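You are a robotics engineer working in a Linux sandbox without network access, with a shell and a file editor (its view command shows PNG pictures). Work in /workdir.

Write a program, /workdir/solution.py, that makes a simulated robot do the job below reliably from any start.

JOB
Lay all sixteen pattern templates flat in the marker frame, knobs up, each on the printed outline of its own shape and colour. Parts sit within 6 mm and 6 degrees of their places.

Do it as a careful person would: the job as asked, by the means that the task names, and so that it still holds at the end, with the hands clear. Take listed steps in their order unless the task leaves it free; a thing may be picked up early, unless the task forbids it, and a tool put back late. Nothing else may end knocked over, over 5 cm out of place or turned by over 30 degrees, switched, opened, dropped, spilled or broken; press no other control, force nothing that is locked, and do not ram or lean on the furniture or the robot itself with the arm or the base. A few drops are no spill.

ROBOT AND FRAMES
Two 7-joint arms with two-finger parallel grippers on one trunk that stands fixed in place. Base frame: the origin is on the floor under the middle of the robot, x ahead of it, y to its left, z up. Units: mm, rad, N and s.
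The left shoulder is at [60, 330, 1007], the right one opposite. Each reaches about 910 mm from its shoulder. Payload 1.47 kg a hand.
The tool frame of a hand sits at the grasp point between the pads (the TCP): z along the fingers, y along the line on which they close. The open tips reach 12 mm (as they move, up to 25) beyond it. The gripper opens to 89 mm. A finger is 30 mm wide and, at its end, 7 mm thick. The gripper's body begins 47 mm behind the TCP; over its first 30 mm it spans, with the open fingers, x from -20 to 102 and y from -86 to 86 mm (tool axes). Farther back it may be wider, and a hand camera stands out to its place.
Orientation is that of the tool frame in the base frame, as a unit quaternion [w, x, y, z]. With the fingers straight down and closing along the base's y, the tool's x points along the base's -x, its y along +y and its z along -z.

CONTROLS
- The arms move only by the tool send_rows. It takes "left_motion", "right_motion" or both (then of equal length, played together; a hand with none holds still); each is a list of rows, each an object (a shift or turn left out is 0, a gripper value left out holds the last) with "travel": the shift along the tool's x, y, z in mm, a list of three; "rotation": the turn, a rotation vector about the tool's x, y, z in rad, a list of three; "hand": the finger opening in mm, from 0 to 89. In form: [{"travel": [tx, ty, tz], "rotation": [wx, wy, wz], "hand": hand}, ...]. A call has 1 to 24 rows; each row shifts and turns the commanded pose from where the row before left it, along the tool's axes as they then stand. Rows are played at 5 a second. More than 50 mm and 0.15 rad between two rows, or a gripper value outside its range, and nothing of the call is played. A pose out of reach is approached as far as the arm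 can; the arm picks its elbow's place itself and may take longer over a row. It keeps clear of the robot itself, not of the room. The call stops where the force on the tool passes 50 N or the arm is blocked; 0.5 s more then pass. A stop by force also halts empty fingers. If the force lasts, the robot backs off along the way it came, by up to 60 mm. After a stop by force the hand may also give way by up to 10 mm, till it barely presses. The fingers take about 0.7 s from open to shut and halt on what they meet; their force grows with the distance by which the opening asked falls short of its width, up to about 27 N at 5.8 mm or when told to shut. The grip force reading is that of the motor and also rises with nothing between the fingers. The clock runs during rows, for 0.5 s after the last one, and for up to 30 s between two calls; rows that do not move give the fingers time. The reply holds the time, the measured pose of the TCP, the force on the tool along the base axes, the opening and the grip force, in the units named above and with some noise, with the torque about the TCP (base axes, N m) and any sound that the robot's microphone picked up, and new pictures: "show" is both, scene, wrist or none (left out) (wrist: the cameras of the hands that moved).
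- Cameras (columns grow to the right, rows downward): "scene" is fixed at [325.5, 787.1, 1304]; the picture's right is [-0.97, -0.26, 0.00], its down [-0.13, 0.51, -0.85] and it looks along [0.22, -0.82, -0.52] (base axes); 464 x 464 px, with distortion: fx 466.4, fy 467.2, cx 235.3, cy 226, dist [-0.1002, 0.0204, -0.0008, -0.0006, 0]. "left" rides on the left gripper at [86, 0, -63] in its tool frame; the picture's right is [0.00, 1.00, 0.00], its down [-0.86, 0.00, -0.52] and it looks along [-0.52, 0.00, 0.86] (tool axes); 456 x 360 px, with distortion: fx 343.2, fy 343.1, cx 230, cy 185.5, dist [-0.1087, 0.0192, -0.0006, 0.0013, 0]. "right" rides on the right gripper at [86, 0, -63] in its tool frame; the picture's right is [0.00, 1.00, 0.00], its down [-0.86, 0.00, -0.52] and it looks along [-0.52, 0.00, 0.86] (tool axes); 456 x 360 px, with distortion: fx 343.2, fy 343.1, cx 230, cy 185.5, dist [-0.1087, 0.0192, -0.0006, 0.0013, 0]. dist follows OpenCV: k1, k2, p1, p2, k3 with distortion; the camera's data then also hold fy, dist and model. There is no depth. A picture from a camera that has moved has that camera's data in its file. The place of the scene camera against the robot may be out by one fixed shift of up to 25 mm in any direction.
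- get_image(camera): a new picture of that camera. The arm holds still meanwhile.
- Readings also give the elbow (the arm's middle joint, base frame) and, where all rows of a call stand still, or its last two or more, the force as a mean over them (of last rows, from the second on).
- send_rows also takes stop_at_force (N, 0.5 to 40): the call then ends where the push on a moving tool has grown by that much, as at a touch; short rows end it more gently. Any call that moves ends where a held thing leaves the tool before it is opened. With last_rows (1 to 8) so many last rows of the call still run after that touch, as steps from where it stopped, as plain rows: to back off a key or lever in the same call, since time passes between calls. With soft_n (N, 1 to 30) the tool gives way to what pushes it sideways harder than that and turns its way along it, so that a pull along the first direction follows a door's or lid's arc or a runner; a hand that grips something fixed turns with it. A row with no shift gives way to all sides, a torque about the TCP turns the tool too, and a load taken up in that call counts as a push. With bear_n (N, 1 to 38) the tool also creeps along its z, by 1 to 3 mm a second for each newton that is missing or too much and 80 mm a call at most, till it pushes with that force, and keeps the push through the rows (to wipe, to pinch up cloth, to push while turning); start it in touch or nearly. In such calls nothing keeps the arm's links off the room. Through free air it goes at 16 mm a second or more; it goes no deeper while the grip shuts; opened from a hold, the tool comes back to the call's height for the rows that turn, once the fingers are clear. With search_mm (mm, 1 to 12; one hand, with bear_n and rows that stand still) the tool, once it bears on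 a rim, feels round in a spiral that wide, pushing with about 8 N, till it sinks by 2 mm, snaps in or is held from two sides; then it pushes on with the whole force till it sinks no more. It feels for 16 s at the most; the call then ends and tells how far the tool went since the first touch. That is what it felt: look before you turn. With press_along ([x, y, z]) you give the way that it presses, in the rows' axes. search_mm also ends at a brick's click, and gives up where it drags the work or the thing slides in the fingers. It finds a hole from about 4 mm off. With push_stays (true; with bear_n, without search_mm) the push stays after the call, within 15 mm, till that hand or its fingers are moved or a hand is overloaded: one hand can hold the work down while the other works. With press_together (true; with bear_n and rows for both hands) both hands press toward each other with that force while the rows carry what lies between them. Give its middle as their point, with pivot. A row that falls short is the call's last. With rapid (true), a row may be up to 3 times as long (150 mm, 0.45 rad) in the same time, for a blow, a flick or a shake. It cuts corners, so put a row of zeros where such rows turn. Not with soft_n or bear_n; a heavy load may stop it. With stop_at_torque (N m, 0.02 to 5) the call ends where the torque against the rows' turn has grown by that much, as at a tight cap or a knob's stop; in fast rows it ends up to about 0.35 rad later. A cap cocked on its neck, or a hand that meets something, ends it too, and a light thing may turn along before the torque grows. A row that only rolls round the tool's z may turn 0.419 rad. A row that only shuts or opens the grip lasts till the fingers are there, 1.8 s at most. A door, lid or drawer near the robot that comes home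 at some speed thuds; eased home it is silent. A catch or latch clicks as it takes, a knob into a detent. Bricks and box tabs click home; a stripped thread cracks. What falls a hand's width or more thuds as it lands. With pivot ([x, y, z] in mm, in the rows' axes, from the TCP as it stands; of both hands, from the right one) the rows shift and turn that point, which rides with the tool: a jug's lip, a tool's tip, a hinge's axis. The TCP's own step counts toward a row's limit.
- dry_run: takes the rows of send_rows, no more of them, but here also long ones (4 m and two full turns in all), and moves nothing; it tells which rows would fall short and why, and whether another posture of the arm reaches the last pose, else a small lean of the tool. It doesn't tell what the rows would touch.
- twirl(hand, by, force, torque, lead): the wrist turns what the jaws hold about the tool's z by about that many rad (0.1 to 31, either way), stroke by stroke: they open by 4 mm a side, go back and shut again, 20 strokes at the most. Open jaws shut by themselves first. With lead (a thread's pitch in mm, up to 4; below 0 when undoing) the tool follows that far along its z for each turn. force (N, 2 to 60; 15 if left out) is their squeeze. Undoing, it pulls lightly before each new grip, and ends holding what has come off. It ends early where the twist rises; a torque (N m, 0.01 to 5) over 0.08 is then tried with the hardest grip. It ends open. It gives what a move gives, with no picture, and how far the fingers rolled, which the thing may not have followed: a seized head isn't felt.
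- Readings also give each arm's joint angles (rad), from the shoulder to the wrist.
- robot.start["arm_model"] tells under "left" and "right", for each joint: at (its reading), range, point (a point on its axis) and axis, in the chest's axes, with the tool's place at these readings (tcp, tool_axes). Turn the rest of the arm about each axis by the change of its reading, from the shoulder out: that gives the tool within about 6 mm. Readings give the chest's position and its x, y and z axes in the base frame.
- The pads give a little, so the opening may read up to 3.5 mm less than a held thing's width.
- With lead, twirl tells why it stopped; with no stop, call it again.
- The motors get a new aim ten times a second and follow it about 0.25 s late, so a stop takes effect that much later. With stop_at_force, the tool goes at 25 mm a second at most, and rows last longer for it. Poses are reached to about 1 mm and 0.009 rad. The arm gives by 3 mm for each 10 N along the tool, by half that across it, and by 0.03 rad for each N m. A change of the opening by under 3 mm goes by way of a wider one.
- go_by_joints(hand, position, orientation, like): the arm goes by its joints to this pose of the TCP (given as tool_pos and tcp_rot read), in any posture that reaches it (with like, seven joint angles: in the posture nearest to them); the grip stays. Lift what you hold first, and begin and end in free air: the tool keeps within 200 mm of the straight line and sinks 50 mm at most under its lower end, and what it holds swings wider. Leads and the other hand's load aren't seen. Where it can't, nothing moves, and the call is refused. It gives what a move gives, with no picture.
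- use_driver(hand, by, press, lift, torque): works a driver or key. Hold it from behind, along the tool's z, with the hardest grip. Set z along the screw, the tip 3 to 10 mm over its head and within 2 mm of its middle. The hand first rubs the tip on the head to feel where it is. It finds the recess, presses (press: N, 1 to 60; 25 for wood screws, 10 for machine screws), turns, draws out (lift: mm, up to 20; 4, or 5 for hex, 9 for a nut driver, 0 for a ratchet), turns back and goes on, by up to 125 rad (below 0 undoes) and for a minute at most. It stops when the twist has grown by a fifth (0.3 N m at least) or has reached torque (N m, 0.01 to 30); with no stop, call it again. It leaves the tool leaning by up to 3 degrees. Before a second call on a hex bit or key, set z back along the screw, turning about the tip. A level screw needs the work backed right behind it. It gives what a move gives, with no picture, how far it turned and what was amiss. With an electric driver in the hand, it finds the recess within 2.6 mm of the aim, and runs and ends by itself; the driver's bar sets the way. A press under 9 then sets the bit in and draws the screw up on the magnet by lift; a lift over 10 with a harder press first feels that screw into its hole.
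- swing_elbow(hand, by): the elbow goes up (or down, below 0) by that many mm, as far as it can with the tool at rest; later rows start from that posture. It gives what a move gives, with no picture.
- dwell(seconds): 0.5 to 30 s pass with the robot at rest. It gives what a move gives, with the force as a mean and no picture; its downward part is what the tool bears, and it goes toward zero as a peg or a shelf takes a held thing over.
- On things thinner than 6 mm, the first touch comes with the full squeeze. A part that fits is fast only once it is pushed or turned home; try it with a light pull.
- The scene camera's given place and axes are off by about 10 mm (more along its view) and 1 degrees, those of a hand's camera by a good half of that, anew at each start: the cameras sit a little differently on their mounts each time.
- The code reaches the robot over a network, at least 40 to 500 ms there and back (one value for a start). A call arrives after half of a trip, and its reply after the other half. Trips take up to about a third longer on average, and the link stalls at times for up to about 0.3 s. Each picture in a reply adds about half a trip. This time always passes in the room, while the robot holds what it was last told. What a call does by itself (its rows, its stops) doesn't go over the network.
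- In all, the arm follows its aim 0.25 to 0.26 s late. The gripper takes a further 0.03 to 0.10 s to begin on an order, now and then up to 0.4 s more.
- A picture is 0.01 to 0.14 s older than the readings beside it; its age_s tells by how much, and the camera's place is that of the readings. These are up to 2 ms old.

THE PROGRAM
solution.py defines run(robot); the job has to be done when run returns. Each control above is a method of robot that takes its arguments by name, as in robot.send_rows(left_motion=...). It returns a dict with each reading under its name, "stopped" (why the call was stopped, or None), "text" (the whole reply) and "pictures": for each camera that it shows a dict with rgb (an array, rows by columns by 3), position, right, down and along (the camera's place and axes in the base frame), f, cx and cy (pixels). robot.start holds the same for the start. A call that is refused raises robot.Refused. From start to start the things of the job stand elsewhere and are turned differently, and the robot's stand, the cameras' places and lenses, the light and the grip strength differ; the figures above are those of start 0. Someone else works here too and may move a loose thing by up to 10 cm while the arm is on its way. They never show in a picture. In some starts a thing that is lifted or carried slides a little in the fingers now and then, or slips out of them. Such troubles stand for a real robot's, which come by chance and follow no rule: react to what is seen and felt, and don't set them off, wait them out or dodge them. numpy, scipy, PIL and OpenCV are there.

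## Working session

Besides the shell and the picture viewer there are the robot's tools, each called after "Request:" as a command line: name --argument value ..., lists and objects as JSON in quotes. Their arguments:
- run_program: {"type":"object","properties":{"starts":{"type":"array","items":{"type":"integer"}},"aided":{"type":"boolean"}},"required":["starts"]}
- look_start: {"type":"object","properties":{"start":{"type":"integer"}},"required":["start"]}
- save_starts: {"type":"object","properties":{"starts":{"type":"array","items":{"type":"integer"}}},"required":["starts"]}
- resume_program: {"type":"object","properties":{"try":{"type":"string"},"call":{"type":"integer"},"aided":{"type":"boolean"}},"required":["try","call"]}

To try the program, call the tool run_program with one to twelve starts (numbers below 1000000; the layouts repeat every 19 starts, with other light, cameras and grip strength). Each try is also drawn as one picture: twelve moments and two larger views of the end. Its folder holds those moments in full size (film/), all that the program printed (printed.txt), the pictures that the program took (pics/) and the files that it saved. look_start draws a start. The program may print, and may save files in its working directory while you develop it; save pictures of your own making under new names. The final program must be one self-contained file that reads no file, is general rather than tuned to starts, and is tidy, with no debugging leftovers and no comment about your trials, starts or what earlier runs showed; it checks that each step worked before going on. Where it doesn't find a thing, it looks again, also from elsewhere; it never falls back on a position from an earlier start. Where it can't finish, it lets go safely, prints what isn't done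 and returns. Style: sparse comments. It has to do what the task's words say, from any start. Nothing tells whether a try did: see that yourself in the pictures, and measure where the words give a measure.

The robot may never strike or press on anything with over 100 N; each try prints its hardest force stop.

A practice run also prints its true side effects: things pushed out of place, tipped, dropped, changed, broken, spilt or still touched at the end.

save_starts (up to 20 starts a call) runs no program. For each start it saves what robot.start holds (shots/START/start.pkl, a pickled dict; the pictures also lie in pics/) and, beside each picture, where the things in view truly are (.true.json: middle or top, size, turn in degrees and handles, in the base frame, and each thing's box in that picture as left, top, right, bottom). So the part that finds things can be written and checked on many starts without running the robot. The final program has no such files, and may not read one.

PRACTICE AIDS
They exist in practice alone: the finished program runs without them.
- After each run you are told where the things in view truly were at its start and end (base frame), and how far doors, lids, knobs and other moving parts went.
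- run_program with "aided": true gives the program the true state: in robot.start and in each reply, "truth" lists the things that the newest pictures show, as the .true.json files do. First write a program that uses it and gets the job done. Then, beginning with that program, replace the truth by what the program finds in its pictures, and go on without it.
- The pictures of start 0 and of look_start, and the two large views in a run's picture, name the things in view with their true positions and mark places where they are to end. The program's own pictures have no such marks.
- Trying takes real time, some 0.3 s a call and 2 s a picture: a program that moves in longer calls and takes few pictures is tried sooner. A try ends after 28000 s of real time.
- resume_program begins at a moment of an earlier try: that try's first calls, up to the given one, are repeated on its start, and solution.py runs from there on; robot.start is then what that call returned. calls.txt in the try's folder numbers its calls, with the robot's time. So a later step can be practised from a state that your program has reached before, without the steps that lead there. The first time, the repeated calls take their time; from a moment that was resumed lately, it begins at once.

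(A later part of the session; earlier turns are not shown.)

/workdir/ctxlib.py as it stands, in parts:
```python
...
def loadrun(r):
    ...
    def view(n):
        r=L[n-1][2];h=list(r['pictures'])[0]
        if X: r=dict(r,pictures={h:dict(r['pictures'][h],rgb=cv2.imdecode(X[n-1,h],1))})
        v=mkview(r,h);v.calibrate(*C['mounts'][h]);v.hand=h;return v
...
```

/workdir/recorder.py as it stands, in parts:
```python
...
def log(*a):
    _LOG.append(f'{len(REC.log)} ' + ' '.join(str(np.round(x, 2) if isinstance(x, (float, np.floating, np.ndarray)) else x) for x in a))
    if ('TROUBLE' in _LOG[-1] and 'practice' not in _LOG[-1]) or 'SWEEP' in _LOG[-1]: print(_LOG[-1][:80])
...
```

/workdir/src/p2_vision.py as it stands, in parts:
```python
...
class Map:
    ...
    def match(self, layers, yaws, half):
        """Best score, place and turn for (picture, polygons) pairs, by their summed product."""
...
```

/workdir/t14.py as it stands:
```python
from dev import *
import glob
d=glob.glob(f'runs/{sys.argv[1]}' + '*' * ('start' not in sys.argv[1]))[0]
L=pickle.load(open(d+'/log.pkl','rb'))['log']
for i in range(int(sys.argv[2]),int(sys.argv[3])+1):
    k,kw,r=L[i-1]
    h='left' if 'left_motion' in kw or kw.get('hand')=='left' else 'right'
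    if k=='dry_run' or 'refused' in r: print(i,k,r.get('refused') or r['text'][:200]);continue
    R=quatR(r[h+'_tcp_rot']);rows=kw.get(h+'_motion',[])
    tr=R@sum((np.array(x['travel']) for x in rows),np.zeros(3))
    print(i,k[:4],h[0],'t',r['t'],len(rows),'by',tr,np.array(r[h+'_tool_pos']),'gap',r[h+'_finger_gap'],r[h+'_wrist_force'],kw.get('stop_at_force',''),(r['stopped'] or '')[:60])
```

Request:
run_program --starts '[5,6,7,8,9,10]'

```text
start 5: the program ran to its end; ended at 2259 s after 1061 calls; force stops 0; side effects: none; picture: runs/017_start5/film.png
truly, at the start (base frame, mm): marker frame middle [660.0, -125.0, 758.0], turned -4.0 degrees; orange back template middle [786.0, 279.0, 763.0], turned 102.0 degrees; orange front template middle [740.0, -338.0, 763.0], turned -89.0 degrees; orange zip facing template middle [444.0, -462.0, 762.0], turned -106.0 degrees; orange band template middle [600.0, 103.0, 763.0], turned 92.0 degrees; teal zip facing template middle [456.0, 350.0, 762.0], turned 127.0 degrees; teal back template middle [732.0, -469.0, 763.0], turned -89.0 degrees; teal front template middle [761.0, 68.0, 763.0], turned 180.0 degrees; teal flap template middle [764.0, -556.0, 751.0], turned 173.0 degrees; teal band template middle [666.0, 122.0, 763.0], turned -85.0 degrees; orange gusset template middle [524.0, 190.0, 763.0], turned -156.0 degrees; orange gusset template middle [516.0, -324.0, 763.0], turned -69.0 degrees; orange flap template middle [642.0, -465.0, 763.0], turned -89.0 degrees; teal gusset template middle [547.0, -434.0, 763.0], turned -89.0 degrees; teal gusset template middle [667.0, 258.0, 763.0], turned 8.0 degrees; orange tab template middle [630.0, 356.0, 759.0], turned 94.0 degrees
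truly, at the end (base frame, mm): marker frame middle [660.0, -125.0, 758.0], turned -4.0 degrees; orange back template middle [568.0, -58.0, 771.0], turned -4.0 degrees; orange front template middle [563.0, -133.0, 771.0], turned 176.0 degrees; orange zip facing template middle [560.0, -181.0, 771.0], turned 176.0 degrees; orange band template middle [557.0, -210.0, 771.0], turned -4.0 degrees; teal zip facing template middle [672.0, -33.0, 771.0], turned -4.0 degrees; teal back template middle [667.0, -81.0, 771.0], turned 176.0 degrees; teal front template middle [663.0, -142.0, 771.0], turned -4.0 degrees; teal flap template middle [660.0, -187.0, 771.0], turned -4.0 degrees; teal band template middle [658.0, -218.0, 771.0], turned -4.0 degrees; orange gusset template middle [784.0, -73.0, 771.0], turned 176.0 degrees; orange gusset template middle [745.0, -70.0, 771.0], turned -4.0 degrees; orange flap template middle [760.0, -138.0, 771.0], turned -4.0 degrees; teal gusset template middle [750.0, -200.0, 771.0], turned 176.0 degrees; teal gusset template middle [725.0, -199.0, 771.0], turned -4.0 degrees; orange tab template middle [786.0, -221.0, 771.0], turned 176.0 degrees
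94   TROUBLE: the template is not where it was
367   TROUBLE: the template was not seen in the fingers
450   TROUBLE: the template is not where it was
460   TROUBLE: the template is not where it was
469   TROUBLE: the template is not where it was
484   TROUBLE: the fingers missed the template
494   TROUBLE: the template is not where it was
504   TROUBLE: the template is not where it was
514   TROUBLE: the template is not where it was
521 SWEEP
571 SWEEP
All sixteen templates lie flat on their outlines.
1061 calls real 1995 s

start 6: the program ran to its end; ended at 1713 s after 976 calls; force stops 0; side effects: none; picture: runs/017_start6/film.png
truly, at the start (base frame, mm): marker frame middle [560.0, 0.0, 758.0], turned 177.0 degrees; orange back template middle [647.0, 405.0, 763.0], turned 20.0 degrees; orange front template middle [624.0, -251.0, 763.0], turned -91.0 degrees; orange zip facing template middle [463.0, -388.0, 763.0], turned -26.0 degrees; orange band template middle [355.0, 227.0, 763.0], turned 137.0 degrees; teal zip facing template middle [351.0, 330.0, 763.0], turned 4.0 degrees; teal back template middle [657.0, -445.0, 763.0], turned -150.0 degrees; teal front template middle [645.0, 259.0, 763.0], turned -14.0 degrees; teal flap template middle [532.0, -189.0, 763.0], turned 61.0 degrees; teal band template middle [329.0, 450.0, 756.0], turned 76.0 degrees; orange gusset template middle [483.0, 278.0, 763.0], turned -91.0 degrees; orange gusset template middle [403.0, -207.0, 763.0], turned -107.0 degrees; orange flap template middle [528.0, -493.0, 757.0], turned -71.0 degrees; teal gusset template middle [442.0, -507.0, 751.0], turned -156.0 degrees; teal gusset template middle [630.0, 177.0, 763.0], turned 91.0 degrees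; orange tab template middle [445.0, 450.0, 758.0], turned 114.0 degrees
truly, at the end (base frame, mm): marker frame middle [560.0, 0.0, 758.0], turned 177.0 degrees; orange back template middle [652.0, -66.0, 771.0], turned 177.0 degrees; orange front template middle [657.0, 10.0, 771.0], turned -3.0 degrees; orange zip facing template middle [659.0, 56.0, 771.0], turned -3.0 degrees; orange band template middle [661.0, 85.0, 771.0], turned 177.0 degrees; teal zip facing template middle [551.0, -91.0, 771.0], turned 177.0 degrees; teal back template middle [552.0, -43.0, 771.0], turned -3.0 degrees; teal front template middle [556.0, 17.0, 771.0], turned 177.0 degrees; teal flap template middle [558.0, 60.0, 771.0], turned 176.0 degrees; teal band template middle [560.0, 92.0, 771.0], turned -3.0 degrees; orange gusset template middle [475.0, -57.0, 771.0], turned 177.0 degrees; orange gusset template middle [436.0, -54.0, 771.0], turned -3.0 degrees; orange flap template middle [460.0, 13.0, 771.0], turned 177.0 degrees; teal gusset template middle [495.0, 71.0, 771.0], turned 177.0 degrees; teal gusset template middle [469.0, 72.0, 771.0], turned -3.0 degrees; orange tab template middle [477.0, -96.0, 776.0], turned -96.0 degrees
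399   TROUBLE: the template is not where it was
408   TROUBLE: the template is not where it was
417   TROUBLE: the template is not where it was
426   TROUBLE: the template is not where it was
435   TROUBLE: the template is not where it was
444   TROUBLE: the template is not where it was
453   TROUBLE: the template is not where it was
460 SWEEP
510 SWEEP
798   TROUBLE: stopped in row 17 (right hand): the held thing left the tool; the
875 SWEEP
925 SWEEP
Not laid: orange tab (no template for them was found within reach).
976 calls real 1627 s

start 7: the program ran to its end; ended at 2568 s after 1240 calls; force stops 0; side effects: template m tab on the floor; picture: runs/017_start7/film.png
truly, at the start (base frame, mm): marker frame middle [664.0, 12.0, 758.0], turned 7.0 degrees; orange back template middle [766.0, 386.0, 763.0], turned -162.0 degrees; orange front template middle [742.0, -215.0, 763.0], turned 106.0 degrees; orange zip facing template middle [503.0, -411.0, 763.0], turned -152.0 degrees; orange band template middle [474.0, 291.0, 763.0], turned -28.0 degrees; teal zip facing template middle [489.0, 451.0, 763.0], turned -169.0 degrees; teal back template middle [640.0, -352.0, 763.0], turned -84.0 degrees; teal front template middle [756.0, 261.0, 763.0], turned -91.0 degrees; teal flap template middle [659.0, -220.0, 763.0], turned -91.0 degrees; teal band template middle [656.0, 206.0, 763.0], turned -171.0 degrees; orange gusset template middle [604.0, 301.0, 763.0], turned -91.0 degrees; orange gusset template middle [581.0, -215.0, 763.0], turned -1.0 degrees; orange flap template middle [652.0, -456.0, 751.0], turned -164.0 degrees; teal gusset template middle [457.0, -295.0, 763.0], turned 140.0 degrees; teal gusset template middle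 [650.0, 400.0, 763.0], turned 169.0 degrees; orange tab template middle [610.0, 485.0, 751.0], turned 145.0 degrees
truly, at the end (base frame, mm): marker frame middle [664.0, 12.0, 758.0], turned 7.0 degrees; orange back template middle [561.0, 61.0, 771.0], turned 7.0 degrees; orange front template middle [570.0, -13.0, 771.0], turned -173.0 degrees; orange zip facing template middle [576.0, -57.0, 771.0], turned 7.0 degrees; orange band template middle [579.0, -88.0, 771.0], turned -171.0 degrees; teal zip facing template middle [657.0, 104.0, 771.0], turned -173.0 degrees; teal back template middle [663.0, 57.0, 771.0], turned -173.0 degrees; teal front template middle [671.0, -3.0, 771.0], turned 8.0 degrees; teal flap template middle [676.0, -47.0, 771.0], turned 7.0 degrees; teal band template middle [680.0, -79.0, 771.0], turned -173.0 degrees; orange gusset template middle [776.0, 88.0, 771.0], turned -173.0 degrees; orange gusset template middle [738.0, 82.0, 771.0], turned 7.0 degrees; orange flap template middle [764.0, 17.0, 771.0], turned 7.0 degrees; teal gusset template middle [767.0, -43.0, 771.0], turned -173.0 degrees; teal gusset template middle [740.0, -46.0, 771.0], turned 7.0 degrees; orange tab template middle [367.0, 344.0, 12.0], turned 114.0 degrees
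150   TROUBLE: the template is not where it was
316 SWEEP
450 SWEEP
978 SWEEP
1105 SWEEP
Not laid: orange tab (no template for them was found within reach).
1240 calls real 2553 s

start 8: the program ran to its end; ended at 1381 s after 635 calls; force stops 0; side effects: none; picture: runs/017_start8/film.png
truly, at the start (base frame, mm): marker frame middle [678.0, -73.0, 758.0], turned -91.0 degrees; orange back template middle [798.0, 259.0, 763.0], turned -85.0 degrees; orange front template middle [844.0, -276.0, 763.0], turned 91.0 degrees; orange zip facing template middle [740.0, -456.0, 763.0], turned 140.0 degrees; orange band template middle [610.0, 134.0, 763.0], turned -1.0 degrees; teal zip facing template middle [543.0, 223.0, 763.0], turned 115.0 degrees; teal back template middle [656.0, -561.0, 751.0], turned -83.0 degrees; teal front template middle [841.0, 149.0, 763.0], turned -2.0 degrees; teal flap template middle [724.0, -312.0, 763.0], turned -91.0 degrees; teal band template middle [726.0, 123.0, 763.0], turned 8.0 degrees; orange gusset template middle [652.0, 217.0, 763.0], turned 138.0 degrees; orange gusset template middle [650.0, -331.0, 763.0], turned -9.0 degrees; orange flap template middle [549.0, -559.0, 757.0], turned 88.0 degrees; teal gusset template middle [863.0, -407.0, 759.0], turned -23.0 degrees; teal gusset template middle [685.0, 405.0, 751.0], turned 60.0 degrees; orange tab template middle [564.0, 400.0, 751.0], turned -107.0 degrees
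truly, at the end (base frame, mm): marker frame middle [678.0, -73.0, 758.0], turned -91.0 degrees; orange back template middle [741.0, 22.0, 771.0], turned -91.0 degrees; orange front template middle [665.0, 24.0, 771.0], turned 89.0 degrees; orange zip facing template middle [618.0, 25.0, 771.0], turned -91.0 degrees; orange band template middle [589.0, 25.0, 771.0], turned -91.0 degrees; teal zip facing template middle [770.0, -79.0, 771.0], turned 89.0 degrees; teal back template middle [722.0, -78.0, 771.0], turned 89.0 degrees; teal front template middle [660.0, -77.0, 771.0], turned -91.0 degrees; teal flap template middle [616.0, -76.0, 771.0], turned -91.0 degrees; teal band template middle [585.0, -74.0, 771.0], turned 89.0 degrees; orange gusset template middle [736.0, -156.0, 771.0], turned -91.0 degrees; orange gusset template middle [735.0, -195.0, 771.0], turned 89.0 degrees; orange flap template middle [668.0, -173.0, 771.0], turned -91.0 degrees; teal gusset template middle [607.0, -143.0, 771.0], turned -91.0 degrees; teal gusset template middle [607.0, -168.0, 771.0], turned 89.0 degrees; orange tab template middle [624.0, -204.0, 771.0], turned -91.0 degrees
280   TROUBLE: the template is not where it was
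All sixteen templates lie flat on their outlines.
635 calls real 1320 s

start 9: the program ran to its end; ended at 1474 s after 729 calls; force stops 0; side effects: none; picture: runs/017_start9/film.png
truly, at the start (base frame, mm): marker frame middle [499.0, 18.0, 758.0], turned -89.0 degrees; orange back template middle [652.0, 479.0, 761.0], turned 153.0 degrees; orange front template middle [647.0, -393.0, 763.0], turned -80.0 degrees; orange zip facing template middle [480.0, -345.0, 763.0], turned -9.0 degrees; orange band template middle [727.0, 188.0, 751.0], turned 89.0 degrees; teal zip facing template middle [341.0, 263.0, 763.0], turned 103.0 degrees; teal back template middle [412.0, -476.0, 757.0], turned 67.0 degrees; teal front template middle [636.0, 265.0, 763.0], turned -89.0 degrees; teal flap template middle [670.0, -69.0, 763.0], turned 81.0 degrees; teal band template middle [367.0, 406.0, 763.0], turned -66.0 degrees; orange gusset template middle [466.0, 284.0, 763.0], turned -76.0 degrees; orange gusset template middle [662.0, -229.0, 763.0], turned -32.0 degrees; orange flap template middle [544.0, -473.0, 757.0], turned 67.0 degrees; teal gusset template middle [368.0, -226.0, 763.0], turned 18.0 degrees; teal gusset template middle [544.0, 452.0, 763.0], turned 14.0 degrees; orange tab template middle [557.0, 324.0, 763.0], turned -99.0 degrees
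truly, at the end (base frame, mm): marker frame middle [499.0, 18.0, 758.0], turned -89.0 degrees; orange back template middle [558.0, 115.0, 771.0], turned -89.0 degrees; orange front template middle [484.0, 114.0, 771.0], turned 91.0 degrees; orange zip facing template middle [436.0, 113.0, 771.0], turned 91.0 degrees; orange band template middle [407.0, 113.0, 771.0], turned 91.0 degrees; teal zip facing template middle [592.0, 14.0, 771.0], turned -89.0 degrees; teal back template middle [544.0, 13.0, 771.0], turned 91.0 degrees; teal front template middle [483.0, 14.0, 771.0], turned -89.0 degrees; teal flap template middle [438.0, 13.0, 771.0], turned -89.0 degrees; teal band template middle [407.0, 12.0, 771.0], turned -89.0 degrees; orange gusset template middle [562.0, -62.0, 771.0], turned -89.0 degrees; orange gusset template middle [562.0, -102.0, 771.0], turned 91.0 degrees; orange flap template middle [494.0, -83.0, 771.0], turned -89.0 degrees; teal gusset template middle [432.0, -80.0, 771.0], turned 91.0 degrees; teal gusset template middle [432.0, -53.0, 771.0], turned -89.0 degrees; orange tab template middle [451.0, -115.0, 771.0], turned -89.0 degrees
167 SWEEP
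All sixteen templates lie flat on their outlines.
729 calls real 1391 s

start 10: the program ran to its end; ended at 2706 s after 1275 calls; force stops 0; side effects: template s gusset on the floor; picture: runs/017_start10/film.png
truly, at the start (base frame, mm): marker frame middle [553.0, -25.0, 758.0], turned -89.0 degrees; orange back template middle [689.0, 388.0, 763.0], turned -97.0 degrees; orange front template middle [722.0, -302.0, 763.0], turned 160.0 degrees; orange zip facing template middle [441.0, -375.0, 763.0], turned 173.0 degrees; orange band template middle [541.0, 411.0, 763.0], turned -173.0 degrees; teal zip facing template middle [424.0, 387.0, 763.0], turned -55.0 degrees; teal back template middle [702.0, -426.0, 763.0], turned 27.0 degrees; teal front template middle [740.0, 98.0, 762.0], turned 33.0 degrees; teal flap template middle [729.0, -140.0, 763.0], turned 87.0 degrees; teal band template middle [623.0, 218.0, 763.0], turned -89.0 degrees; orange gusset template middle [513.0, 233.0, 763.0], turned -52.0 degrees; orange gusset template middle [489.0, -261.0, 763.0], turned 95.0 degrees; orange flap template middle [561.0, -489.0, 751.0], turned 180.0 degrees; teal gusset template middle [605.0, -367.0, 763.0], turned 10.0 degrees; teal gusset template middle [701.0, 241.0, 763.0], turned 60.0 degrees; orange tab template middle [393.0, 252.0, 763.0], turned 161.0 degrees
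truly, at the end (base frame, mm): marker frame middle [553.0, -25.0, 758.0], turned -89.0 degrees; orange back template middle [612.0, 72.0, 771.0], turned -89.0 degrees; orange front template middle [536.0, 70.0, 771.0], turned 91.0 degrees; orange zip facing template middle [490.0, 69.0, 771.0], turned 91.0 degrees; orange band template middle [460.0, 69.0, 771.0], turned -89.0 degrees; teal zip facing template middle [646.0, -29.0, 771.0], turned 91.0 degrees; teal back template middle [597.0, -29.0, 771.0], turned 91.0 degrees; teal front template middle [536.0, -30.0, 771.0], turned -90.0 degrees; teal flap template middle [493.0, -31.0, 771.0], turned -89.0 degrees; teal band template middle [460.0, -32.0, 771.0], turned -89.0 degrees; orange gusset template middle [616.0, -145.0, 771.0], turned 91.0 degrees; orange gusset template middle [615.0, -106.0, 771.0], turned -89.0 degrees; orange flap template middle [547.0, -126.0, 771.0], turned -89.0 degrees; teal gusset template middle [218.0, 226.0, 11.0], turned 141.0 degrees; teal gusset template middle [486.0, -123.0, 771.0], turned 91.0 degrees; orange tab template middle [505.0, -159.0, 771.0], turned -89.0 degrees
86 SWEEP
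146   TROUBLE: stopped in row 1 (left hand): the held thing left the tool; the c
404   TROUBLE: the template left the fingers
561 SWEEP
900 SWEEP
1097 SWEEP
Not laid: teal gusset (no template for them was found within reach).
1275 calls real 2543 s
```

```bash
cd /workdir; cat > ev.py <<'EOF'
# events of a stress run
import sys,glob,re
for d in sorted(glob.glob(f'runs/{sys.argv[1]}' + '*' * ('start' not in sys.argv[1]))):
    print('==',d);on=False
    for l in open(d+'/log.txt'):
        l=re.sub(r'(\d)\.\d+',r'\1',re.sub(r' +',' ',l.strip())) if 'search' not in l else re.sub(r' +',' ',l.strip())
        mv=re.match(r'\d+ (orange|teal) ',l);on|=bool(mv) or 'FLIP' in l
        if on and (any(k in l for k in('FLIP','TROUBLE','SWEEP','found','set down','touched','blocked','putting','REFUSED')) or ('search' in l and 'None' not in l) or (mv and 'slot [' in l)): print(l[:100])
EOF
python ev.py 017_start7; python ev.py 017_start10;  python ev.py 017_start9
```

```text
== runs/017_start7
126 FLIP orange zip facing [682 -1 825]
135 search orange zip facing [655.06 -47.54 774.42] 113.42 1.05
135 orange zip facing right slot [ 659 -137 752] lean 0 cost 45
147 set down [-0 0 -1]
150 TROUBLE: the template is not where it was
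157 search orange zip facing [ 653.98 -150.56 767.3 ] 113.13 0.93
157 orange zip facing right slot [ 659 -152 752] lean 0 cost 45
170 set down [0 0 0]
223 TROUBLE: practice drop
232 found orange gusset [743 129 765] -160 0 0
283 FLIP orange tab [544 55 838]
316 SWEEP
450 SWEEP
600 FLIP teal gusset [688 -13 828 ]
609 found teal gusset [725 -31 760] -25 0 0
609 teal gusset right slot [681 -16 760] lean 20 cost 3
618 TROUBLE: practice drop
626 found teal gusset [713 -32 760] -5 0 0
626 teal gusset right slot [681 -16 760] lean 10 cost 3
637 set down [ 0 -0 -0]
676 FLIP teal gusset [697 42 835]
685 found teal gusset [748 56 760] 116 0 1
725 TROUBLE in practice practice drop
734 search orange flap [648.89 -78.79 782.05] 140.57 1.53
734 orange flap left slot [ 568 -181 752] lean 0 cost 44
749 set down [0 0 0]
812 FLIP teal band [514 -83 845]
821 search teal band [461.92 -43.21 765.04] 92.27 1.73
821 teal band right slot [480 -59 752] lean 0 cost 45
832 set down [-0 -0 0]
870 FLIP teal flap [637 -26 813]
878 found teal flap [641 -57 764] -134 0 1
888 TROUBLE: practice drop
896 found teal flap [653 -52 764] -149 5 0
950 TROUBLE: practice drop
958 found teal front [721 159 761] 121 10 2
978 SWEEP
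1105 SWEEP
== runs/017_start10
78 TROUBLE: practice drop
86 SWEEP
136 found orange back [686 387 752] 83 0 0
146 TROUBLE: stopped in row 1 (left hand): the held thing left the tool; the commanded pose is now t
156 found orange back [681 388 752] 83 0 0
194 FLIP orange band [497 -31 814]
203 found orange band [464 -50 763 ] -19 3 0
302 TROUBLE: practice drop
310 found orange gusset [ 545 -200 761] 1 13 0
348 FLIP orange tab [644 -99 830]
357 search orange tab [608.16 -54.28 778.26] 121.46 1.58
357 orange tab left slot [ 592 -225 752] lean 0 cost 45
370 set down [ 0 0 -1]
386 TROUBLE: practice drop
395 found orange tab [ 455 -133 764] -56 11 0
404 TROUBLE: the template left the fingers
412 found orange tab [ 455 -155 764] -71 10 0
447 FLIP orange tab [566 138 813]
457 found orange tab [573. 145 760] -49 29 0
492 FLIP teal gusset [ 503 -132 813]
501 found teal gusset [ 513 -100 760] 27 0 0
535 FLIP teal gusset [485 26 814]
544 search teal gusset [433.62 6.34 782.94] 125.18 1.36
544 teal gusset left slot [435 191 752] lean 0 cost 44
553 TROUBLE: practice drop
561 SWEEP
717 FLIP orange flap [ 545 -170 821]
728 found orange flap [ 501 -204 758] 3 21 0
763 FLIP teal band [ 591 -125 829]
772 search teal band [591.33 -71.86 777.85] 124.16 1.73
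772 teal band right slot [ 592 -240 752] lean 0 cost 45
784 set down [ 0 -1 -0]
800 TROUBLE: practice drop
811 found teal band [473 -82 763] 44 4 0
900 SWEEP
954 found teal zip facing [423 387 752] -54 0 0
1051 FLIP teal zip facing [525 -4 813]
1059 search teal zip facing [524.93 8.55 778.03] 94.06 2.88
1059 teal zip facing right slot [510 193 752] lean 0 cost 45
1071 set down [0 0 3]
1097 SWEEP
1229 teal front right slot [ 518 -256 752] lean 20 cost 40
1245 FLIP teal flap [531 58 820]
1255 found teal flap [526 50 774] -62 35 1
== runs/017_start9
159 FLIP orange zip facing [431 186 814]
167 SWEEP
216 found orange zip facing [469 210 761 ] -86 5 1
225 TROUBLE: practice drop
233 found orange zip facing [465 207 763] 95 5 1
323 REFUSED go_by_joints it found no way there; nothing moved
328 TROUBLE in practice the arm fell short
375 FLIP orange tab [426 98 836]
385 found orange tab [442 84 764] 60 0 0
418 TROUBLE in practice practice drop
427 found teal gusset [428 -77 760] 93 0 1
461 FLIP teal gusset [474 170 812]
472 found teal gusset [474 214 752] 75 0 0
507 TROUBLE in practice practice drop
516 found orange flap [593 77 764] -150 0 0
548 FLIP teal zip facing [565 45 821]
559 found teal zip facing [550 81 765] -26 0 1
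590 TROUBLE in practice practice drop
602 found teal band [447 204 752] -177 0 0
640 FLIP teal flap [427 131 832 ]
651 found teal flap [431 156 765] 164 0 1
```

```bash
cd /workdir; python ev.py 017_start5; python ev.py 017_start6;  python ev.py 017_start8; sed -n '/^399 /,/^420 /p' runs/017_start6/log.txt | grep -v -E " laid | frame " | cut -c1-120 | head -20
```

```text
== runs/017_start5
94 TROUBLE: the template is not where it was
102 found orange band [608 200 752] -86 0 0
115 FLIP orange band [ 727 -148 819 ]
124 search orange band [ 689.75 -112.03 775.73] 112.91 0.92
124 orange band left slot [636 49 752] lean 0 cost 45
138 set down [ 1 3 -0]
156 TROUBLE: practice drop
165 found orange band [610 -5 765] -45 0 0
198 FLIP orange zip facing [ 607 -163 817]
208 search orange zip facing [ 625.45 -186.47 776.99] 121.95 1.15
208 orange zip facing left slot [473 -58 752] lean 0 cost 45
222 set down [-2 0 -1]
327 FLIP orange tab [643 -53 812 ]
337 found orange tab [615 -32 754] 88 19 2
337 orange tab left slot [561 33 752] lean 10 cost 3
351 set down [-1 -0 -0]
367 TROUBLE: the template was not seen in the fingers
370 while putting aside: practice drop
379 found orange tab [668 -57 763] -26 9 1
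379 found orange tab [648 -35 762] 0 8 1
386 orange tab right slot [636 34 752] lean 20 cost 40
397 set down [ 0 0 -0]
435 FLIP orange tab [598 -65 828]
447 orange tab left slot [561 33 752] lean 0 cost 44
450 TROUBLE: the template is not where it was
458 orange tab right slot [561 33 752] lean 0 cost 44
460 TROUBLE: the template is not where it was
467 orange tab right slot [561 33 752] lean 0 cost 44
469 TROUBLE: the template is not where it was
476 orange tab right slot [561 33 752] lean 0 cost 44
484 TROUBLE: the fingers missed the template
492 orange tab right slot [561 33 752] lean 0 cost 44
494 TROUBLE: the template is not where it was
501 orange tab left slot [561 33 752] lean 0 cost 44
504 TROUBLE: the template is not where it was
512 orange tab right slot [561 33 752] lean 0 cost 45
514 TROUBLE: the template is not where it was
521 SWEEP
571 SWEEP
641 search orange tab [684.31 -80.32 776.92] 121.74 1.47
641 orange tab right slot [636 34 752] lean 0 cost 44
652 set down [-0 0 -1]
695 TROUBLE in practice practice drop
704 found teal gusset [ 699 -178 760] 56 0 0
742 FLIP teal gusset [ 637 -159 837]
751 found teal gusset [ 691 -188 760] -140 0 0
785 TROUBLE in practice practice drop
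796 found orange flap [ 639 -281 752] 167 0 0
831 TROUBLE in practice practice drop
841 search teal zip facing [633.91 -56.93 777.87] 121.42 1.54
841 teal zip facing left slot [591 63 752] lean 0 cost 45
854 set down [-0 -0 -0]
891 TROUBLE: practice drop
900 found teal band [670 -63 763] -168 6 1
914 FLIP teal band [ 736 -146 828]
922 found teal band [ 725 -132 763] -151 2 0
954 TROUBLE in practice practice drop
966 found teal flap [ 752 -162 773 ] 139 14 1
1010 teal front right slot [591 63 752] lean 30 cost 3
1022 set down [0 0 0]
== runs/017_start6
105 FLIP orange band [539 54 814]
115 found orange band [557 62 762] -64 3 0
126 TROUBLE: practice drop
136 found orange band [617 83 763] -140 4 0
170 FLIP orange zip facing [401 -42 812]
180 found orange zip facing [405 -59. 765] -134 0 0
286 FLIP orange tab [608 68 829]
298 search orange tab [569.43 69.58 778.66] 124.38 1.28
298 orange tab left slot [517 153 752] lean 0 cost 44
311 set down [ 0 -0 0]
325 TROUBLE: practice drop
333 found orange tab [490 132 759] 41 25 0
367 TROUBLE: practice drop
375 found orange tab [423 143 758 ] 21 20 0
388 FLIP orange tab [434 -76 818]
397 search orange tab [478.95 -96.62 764.97] 0.67 2.67
399 TROUBLE: the template is not where it was
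408 TROUBLE: the template is not where it was
417 TROUBLE: the template is not where it was
426 TROUBLE: the template is not where it was
435 TROUBLE: the template is not where it was
444 TROUBLE: the template is not where it was
453 TROUBLE: the template is not where it was
460 SWEEP
510 SWEEP
573 FLIP teal gusset [561 53 806]
582 search teal gusset [544.2 79.53 776.75] 117.78 1.16
582 teal gusset right slot [532 168 752] lean 0 cost 45
595 set down [ 1 -0 -2 ]
660 blocked [0 0 4] [-0 -0 -0] [ 0 0 -0]
674 REFUSED go_by_joints it found no way there; nothing moved
678 REFUSED go_by_joints it found no way there; nothing moved
680 REFUSED go_by_joints it found no way there; nothing moved
682 REFUSED go_by_joints it found no way there; nothing moved
684 REFUSED go_by_joints it found no way there; nothing moved
686 REFUSED go_by_joints it found no way there; nothing moved
688 REFUSED go_by_joints it found no way there; nothing moved
691 REFUSED go_by_joints it found no way there; nothing moved
694 TROUBLE in practice the arm fell short
735 TROUBLE in practice practice drop
744 found teal band [461 134 762] -83 13 0
778 FLIP teal flap [482 23 820]
787 search teal flap [480.34 28. 784.17] 126.77 1.9
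787 teal flap right slot [517 183 752] lean 0 cost 44
798 TROUBLE: stopped in row 17 (right hand): the held thing left the tool; the commanded pose is now
807 found teal flap [531 140 752] -3 0 0
875 SWEEP
925 SWEEP
== runs/017_start8
163 TROUBLE: practice drop
171 found orange gusset [ 707 -247 762] 62 9 0
189 orange gusset right slot [ 646 -101 759] lean 30 cost 3
202 set down [ 0 -0 -0]
241 FLIP orange tab [ 761 -101 819]
249 search orange tab [ 734.99 -105.65 780.35] 123.69 1.61
249 orange tab right slot [ 782 -274 751] lean 0 cost 44
258 TROUBLE: practice drop
266 search orange tab [ 772.28 -197.38 780.44] 114.45 2.85
266 orange tab right slot [ 782 -274 751] lean 0 cost 45
277 set down [-0 -0 -2]
280 TROUBLE: the template is not where it was
288 found orange tab [ 779 -285 751] 44 0 0
341 FLIP teal gusset [655 -19 834]
350 found teal gusset [699 15 764] -56 0 1
371 teal gusset right slot [ 631 -100 759] lean 72 cost 10
386 set down [ 0 0 -0]
404 FLIP teal gusset [647 -59 811]
413 found teal gusset [671 -60 762] -172 3 0
516 FLIP teal flap [695 -90 811]
527 found teal flap [738 -45 764] -133 5 0
557 TROUBLE: practice drop
565 found teal back [ 697 -244 762] -151 13 0
595 TROUBLE: practice drop
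604 found teal front [691 -26 765] 106 0 0
399    place 146 206 0.62 [ 0.01 -0.02  0.35] 0.46
399    place 36 57 0.62 [-0.18  0.07  0.15] 0.4
399   TROUBLE: the template is not where it was
400   looking round [478.95 -96.62 764.97]
406 orange tab right slot 7 lean 20.0 cost 0.31
408    place 144 200 0.56 [-0.01  0.03  0.16] 0.36
408    place 31 49 0.62 [-0.31  0.01  0.75] 0.59
408   TROUBLE: the template is not where it was
409   looking round [478.93 -96.57 764.82]
415 orange tab right slot 7 lean 30.0 cost 0.22
417    place 145 201 0.56 [-0.11  0.16  0.22] 0.57
417    place 32 49 0.64 [-0.51  0.3   0.6 ] 0.56
417   TROUBLE: the template is not where it was
418   looking round [479.04 -96.92 765.11]
424 orange tab right slot 7 lean 20.0 cost 0.46
426    place 148 200 0.62 [-0.11  0.08  0.18] 0.92
426    place 21 47 0.44 [-1.09  1.92 -0.07] 5.06
426   TROUBLE: the template is not where it was
427   looking round [478.83 -96.78 765.07]
433 orange tab right slot 7 lean 20.0 cost 0.24
```

```bash
cd /workdir; cat > pv2.py <<'EOF'
# usage: pv2.py RUN:n,n,.. ... -> v/a.png (pictures of these calls; the next picture if a call has none)
from ctxlib import *
ims=[]
for a in sys.argv[1:]:
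    r,ns=a.split(':');L,C,view=loadrun(r)
    for n in map(int,ns.split(',')):
        while not L[n-1][2]['pictures']: n+=1
        im=np.ascontiguousarray(view(n).raw[14:-14,14:-14]);cv2.putText(im,f'{r[4:]}:{n}',(5,18),0,0.6,(255,255,0),2);ims.append(im)
while len(ims)%3 and len(ims)>3: ims.append(ims[0]*0)
cv2.imwrite('v/a.png',np.vstack([np.hstack(ims[i:i+3]) for i in range(0,len(ims),3)])[...,::-1])
EOF
python t14.py 017_start7 137 150 | cut -c1-150; python t14.py 017_start7 281 287| cut -c1-150;  python t14.py 017_start10 73 79| cut -c1-150; python t14.py 017_start10 551 556| cut -c1-150; sed -n '/^1229 /,/^1245 /p' runs/017_start10/log.txt | head -8 | cut -c1-130; grep -n "teal front\|teal zip" runs/017_start10/log.txt | grep -v laid | cut -c1-120; python pv2.py 017_start7:137,141,150,286,288,290 017_start10:555,557,559
```

```text
137 send r t 274.7 3 by [ 0.   -0.   -5.43] [ 661.7 -122.7  853.7] gap 27.5 [-0.5, 0.2, 0.3]  
138 send r t 275.5 1 by [0. 0. 0.] [ 661.8 -122.7  853.9] gap 27.5 [0.3, 0.1, -1.3]  
139 send r t 277.3 5 by [ -4.67  21.88 -31.85] [657.7 -99.1 823.2] gap 20.8 [0.3, 0.4, -0.2]  
140 send r t 279.6 8 by [ -2.97  15.13 -20.93] [654.3 -84.8 801.6] gap 20.8 [-0.7, 0.9, 0.6] 3.0 
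141 send r t 281.2 5 by [-0.69  3.49 -4.83] [653.7 -80.1 798. ] gap 20.8 [-0.4, 0.0, 0.0] 3.0 
142 send r t 282.6 3 by [0. 0. 0.] [653.8 -80.2 798.1] gap 4.9 [0.4, 0.1, 0.1]  
143 send r t 284.2 4 by [-3.91  0.1  34.26] [649.1 -81.5 831.8] gap 4.9 [-0.7, 0.7, -1.2]  
144 dry_run every row is in reach
145 send r t 289.4 22 by [-31.89   1.62  12.96] [ 636.9 -125.9  855. ] gap 4.9 [-0.7, 0.6, 0.1]  
146 send r t 292.0 10 by [  0.07  -0.07 -35.  ] [ 636.4 -124.9  818.8] gap 4.9 [-0.6, 0.7, -0.7] 3.0 
147 send r t 294.0 10 by [  0.03  -0.02 -13.  ] [ 636.2 -125.2  813. ] gap 4.9 [-0.6, 0.3, -0.1] 3.0 stopped in row 7 (right hand): the force on the t
148 send r t 295.5 3 by [0. 0. 0.] [ 636.2 -125.2  813. ] gap 20.6 [-0.9, -0.7, 0.9]  
149 send r t 297.3 6 by [-20.72  37.76  55.18] [615.8 -86.5 868.7] gap 20.6 [0.0, 0.0, 0.0]  
150 send r t 298.4 1 by [0. 0. 0.] [615.8 -86.5 868.8] gap 28.1 [-0.9, -0.4, -0.1]  
281 send l t 538.5 20 by [ -68.91 -136.71  -69.22] [534.5  88.5 830.4] gap 13.3 [0.3, 0.9, -1.3]  
282 send l t 540.2 3 by [0. 0. 0.] [534.5  88.6 830.4] gap 49.8 [0.5, 0.8, -0.8]  
283 send l t 541.8 5 by [-8.28 27.3  70.13] [527.2 112.8 900.7] gap 49.8 [0.1, -0.3, 0.5]  
284 send l t 543.3 3 by [0. 0. 0.] [527.2 112.6 900.8] gap 27.6 [0.1, 0.7, -0.1]  
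285 send l t 545.0 5 by [-0.09  0.18 40.74] [527.5 114.  941.3] gap 27.6 [0.3, -0.2, -0.4]  
286 go_b l t 548.6 0 by [0. 0. 0.] [496.2  82.9 978. ] gap 27.6 [0.4, -0.5, 0.4]  
287 send l t 549.4 1 by [0. 0. 0.] [496.2  82.9 978.1] gap 27.6 [-0.1, -0.9, -0.1]  
73 send l t 157.2 8 by [  0.5    4.41 -25.62] [689.9 383.8 793.2] gap 27.7 [0.1, -0.7, 0.1] 3.0 
74 send l t 158.8 4 by [ 0.12  1.02 -5.91] [690.  384.7 786.5] gap 27.7 [0.9, -0.9, -0.2] 3.0 
75 send l t 160.4 3 by [0. 0. 0.] [690.  384.6 786.5] gap 14.1 [0.3, -0.2, -1.1]  
76 send l t 162.1 4 by [-4.    0.09 32.06] [685.9 383.8 818.7] gap 0.0 [-0.1, -1.1, 0.4]  
77 dry_run every row is in reach
78 send l t 163.3 12 by [ -91.69 -311.56   -2.47] [685.9 383.8 818.6] gap 0.0 [0.4, -0.8, 0.4]  stopped in row 1 (left hand): the held thing left the 
79 send l t 165.2 3 by [0. 0. 0.] [685.9 383.8 818.6] gap 28.4 [1.2, 0.9, -0.1]  
551 send l t 1098.3 5 by [-4.   -0.14 39.93] [460.5  18.8 866.2] gap 4.6 [0.3, 0.1, -0.5]  
552 dry_run every row is in reach
553 send l t 1104.0 23 by [-67.53  28.05  59.  ] [448.1 137.5 873.2] gap 28.0 [-0.3, -0.4, 0.3]  
554 send l t 1105.3 3 by [0. 0. 0.] [447.8 137.  873. ] gap 28.0 [0.1, -0.3, -0.1]  
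555 send l t 1107.3 6 by [-0.21  0.34 66.69] [447.4 137.9 939.6] gap 28.0 [0.3, -0.4, 0.3]  
556 go_b l t 1109.5 0 by [0. 0. 0.] [386.1 128.6 978.7] gap 28.0 [0.6, 0.5, -0.9]  
1229    search teal gusset None None None
1229 teal front right slot [ 518.02 -256.84  752.27] lean 20.0 cost 40.0
1231    place 97 102 0.92 [ 0.27 -0.01  0.48] 0.46
1235    place 99 113 0.67 [0.23 0.06 0.96] 1.27
1239    gripped 13.9 [-0.16  0.01  0.25]
1239    hold 10 13 [ 0.5   0.09 -0.  ] [-0.    0.    0.41]
1245 FLIP teal flap [531.82  58.14 820.83]
13:68    found teal front [736.67  99.43 751.3 ] -147.93 14.76 0.69
20:68    found teal zip facing [423.97 387.41 752.27] -54.48 0.0 0.85
336:689    not confirmed teal zip facing 28 46
337:689    search teal zip facing None None None
339:696    search teal zip facing None None None
341:704    search teal zip facing None None None
355:728    search teal zip facing None None None
388:772    search teal zip facing None None None
411:811    search teal zip facing None None None
459:879 teal front left slot 15 lean 50.0 cost 2.51
491:954    found teal zip facing [423.96 387.56 752.27] -54.6 0.0 0.7
553:1051 FLIP teal zip facing [525.3   -4.17 813.83]
566:1059    search teal zip facing [524.93   8.55 778.03] 94.06 2.88
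568:1059 teal zip facing right slot [510.17 193.09 752.27] lean 0.0 cost 45.03
573:1074 teal zip facing right slot 11 lean 20.0 cost 0.43
664:1229 teal front right slot [ 518.02 -256.84  752.27] lean 20.0 cost 40.0
```

View /workdir/v/a.png

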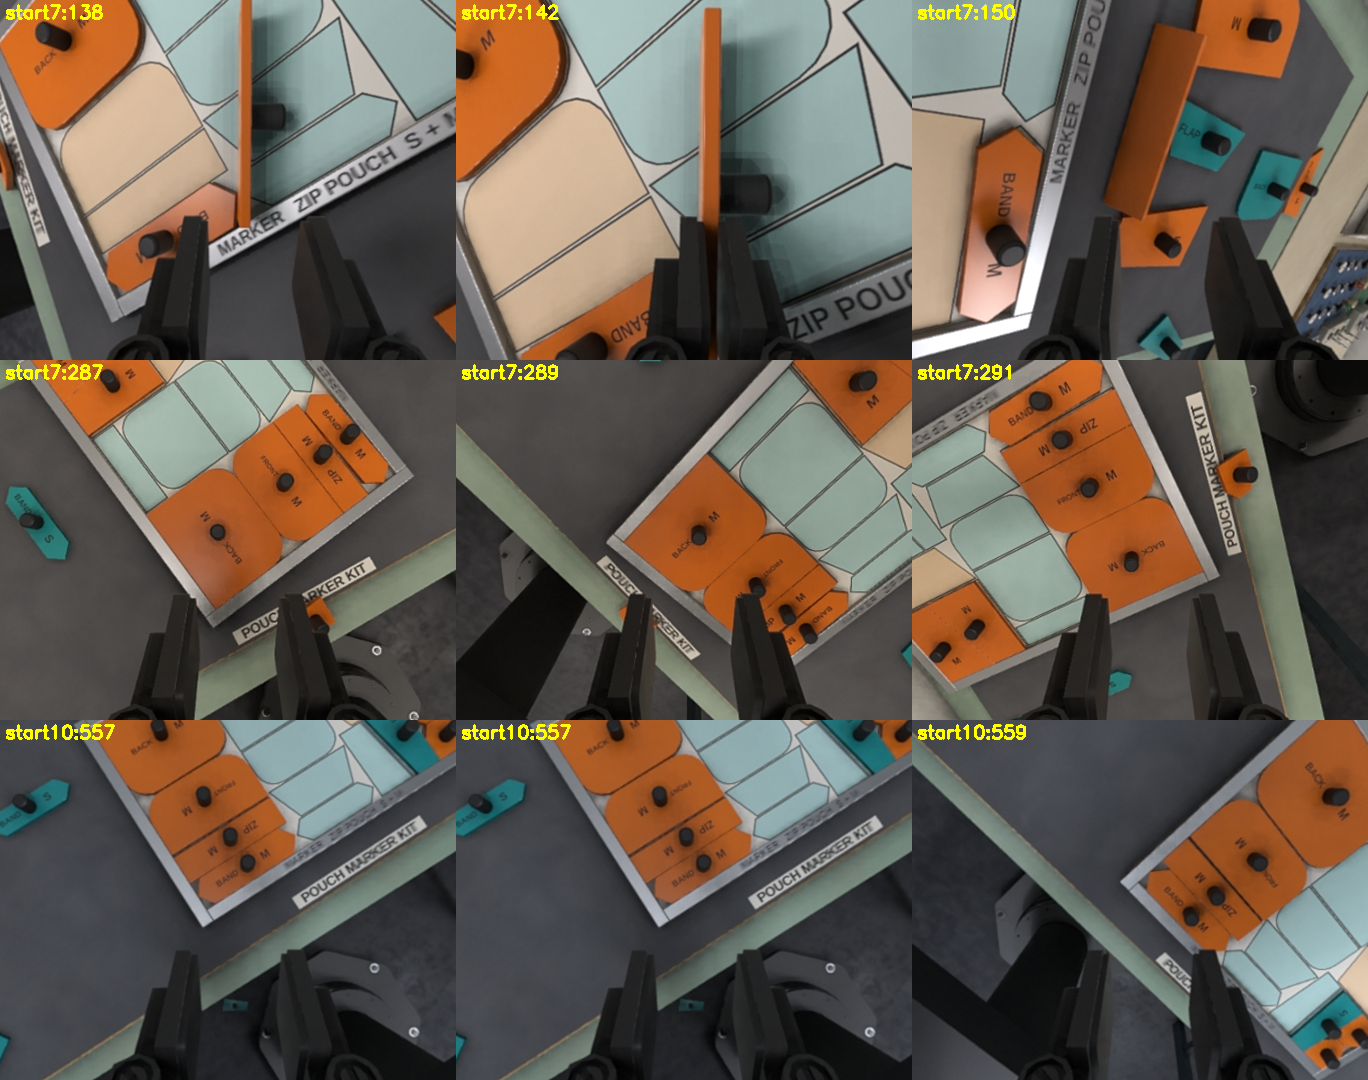

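```bash
cd /workdir; sed -n '455,470p;660,685p' runs/017_start10/log.txt | cut -c1-130; for d in runs/01[0-2]_* runs/017*; do awk -v d=$d '/dry_run/{p=1;n++;next} p&&/go_by/{g++} {if(p>0)p++; if(p>3)p=0} END{print d,n,g+0}' $d/calls.txt; done; head -5 runs/017_start8/calls.txt; python pv2.py 017_start6:391,393,395,399 017_start5:373,375,377,441,443
```

```text
875    packed [-0.05 -0.76  1.17] [ 0.02 -0.05 -0.33] [ 0.  -0.6 -0.2]
876    packed [0.18 0.93 1.26] [-0.06  0.08  0.18] [ 0.6  0.6 -0.5]
879    frame 362 376 [ 0.28 -0.08] 0.03
879    lies 102 111 [-0.19  0.52 -0.  ] 0.1
879 teal front left slot 15 lean 50.0 cost 2.51
883    place 323 324 0.98 [ 0.25 -0.53  0.46] 14.74
887    gripped 13.6 [ 0.19 -0.08  0.16]
887    hold 27 30 [-0.24  0.09 -0.03] [-0.   -0.24  0.08]
892    grip 23 26 2
892    slip 23 26 [ 0.07 -0.05 -0.  ] [ 0.  -0.  -0.2]
892    slip 24 26 [ 0.03 -0.06 -0.25] [ 0.01  0.   -0.24]
892    slip 24 26 [ 0.11 -0.15 -0.03] [ 0.02 -0.21 -0.45]
892    frame 433 449 [-0.16  0.09] -0.08
892    berths [-0.    0.15] 1.17 [-0. -0.] 1.02
895    over [-0.57 -0.19  7.89] [ 0.05 -0.33  0.2 ] [-0.5 -0.1 -0.4]
896    down [-0.49  0.26  0.6 ] [-0.04 -0.21  0.16] [-0.1 -0.1  0.3]
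1208    search teal gusset None None None
1214    search teal gusset None None None
1221    search teal gusset None None None
1229    search teal gusset None None None
1229 teal front right slot [ 518.02 -256.84  752.27] lean 20.0 cost 40.0
1231    place 97 102 0.92 [ 0.27 -0.01  0.48] 0.46
1235    place 99 113 0.67 [0.23 0.06 0.96] 1.27
1239    gripped 13.9 [-0.16  0.01  0.25]
1239    hold 10 13 [ 0.5   0.09 -0.  ] [-0.    0.    0.41]
1245 FLIP teal flap [531.82  58.14 820.83]
1246   looking round [531.82  58.14 820.83]
1255    frame 1145 1158 [0.3  0.42] -0.08
1255    laid orange front [-0.89  0.03 -0.17] 0.25 61 74
1255    laid teal front [ 0.07 -0.43 -0.55] 0.51 107 108
1255    laid teal back [ 0.05  0.75 -0.43] 0.13 146 147
1255    laid orange back [ 0.85 -0.91 -0.3 ] 0.32 107 107
1255    laid orange band [-1.13 -0.77 -0.43] 0.49 88 90
1255    laid orange gusset [ 2.17  1.2  -0.74] 0.48 79 79
1255    laid teal band [ 0.12 -0.94 -0.28] 0.92 178 181
1255    laid teal zip facing [ 0.61  0.72 -0.77] 0.1 96 96
1255    found teal flap [526.33  50.74 774.55] -62.8 35.29 1.17
1255    search teal gusset None None None
1255 teal flap left slot 13 lean 10.0 cost 0.0
1257    place 296 304 0.95 [ 0.15 -0.27  0.12] 35.57
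1261    gripped 14.1 [ 0.24 -0.1  -0.28]
1261    hold 41 48 [ 0.42  0.07 -0.07] [-0.01 -0.19 -0.62]
runs/010_start1 32 0
runs/011_start0 17 0
runs/011_start2 21 0
runs/011_start5 18 0
runs/011_start8 18 0
runs/012_start1 22 0
runs/012_start10 16 0
runs/012_start11 17 0
runs/012_start3 4 0
runs/012_start4 17 0
runs/012_start6 17 0
runs/012_start7 16 0
runs/012_start9 20 0
runs/017_start10 35 0
runs/017_start5 37 0
runs/017_start6 28 0
runs/017_start7 31 2
runs/017_start8 27 0
runs/017_start9 25 0
1 1.0 s send_rows
2 3.0 s send_rows
3 4.1 s send_rows
4 6.4 s send_rows
5 10.4 s go_by_joints
```

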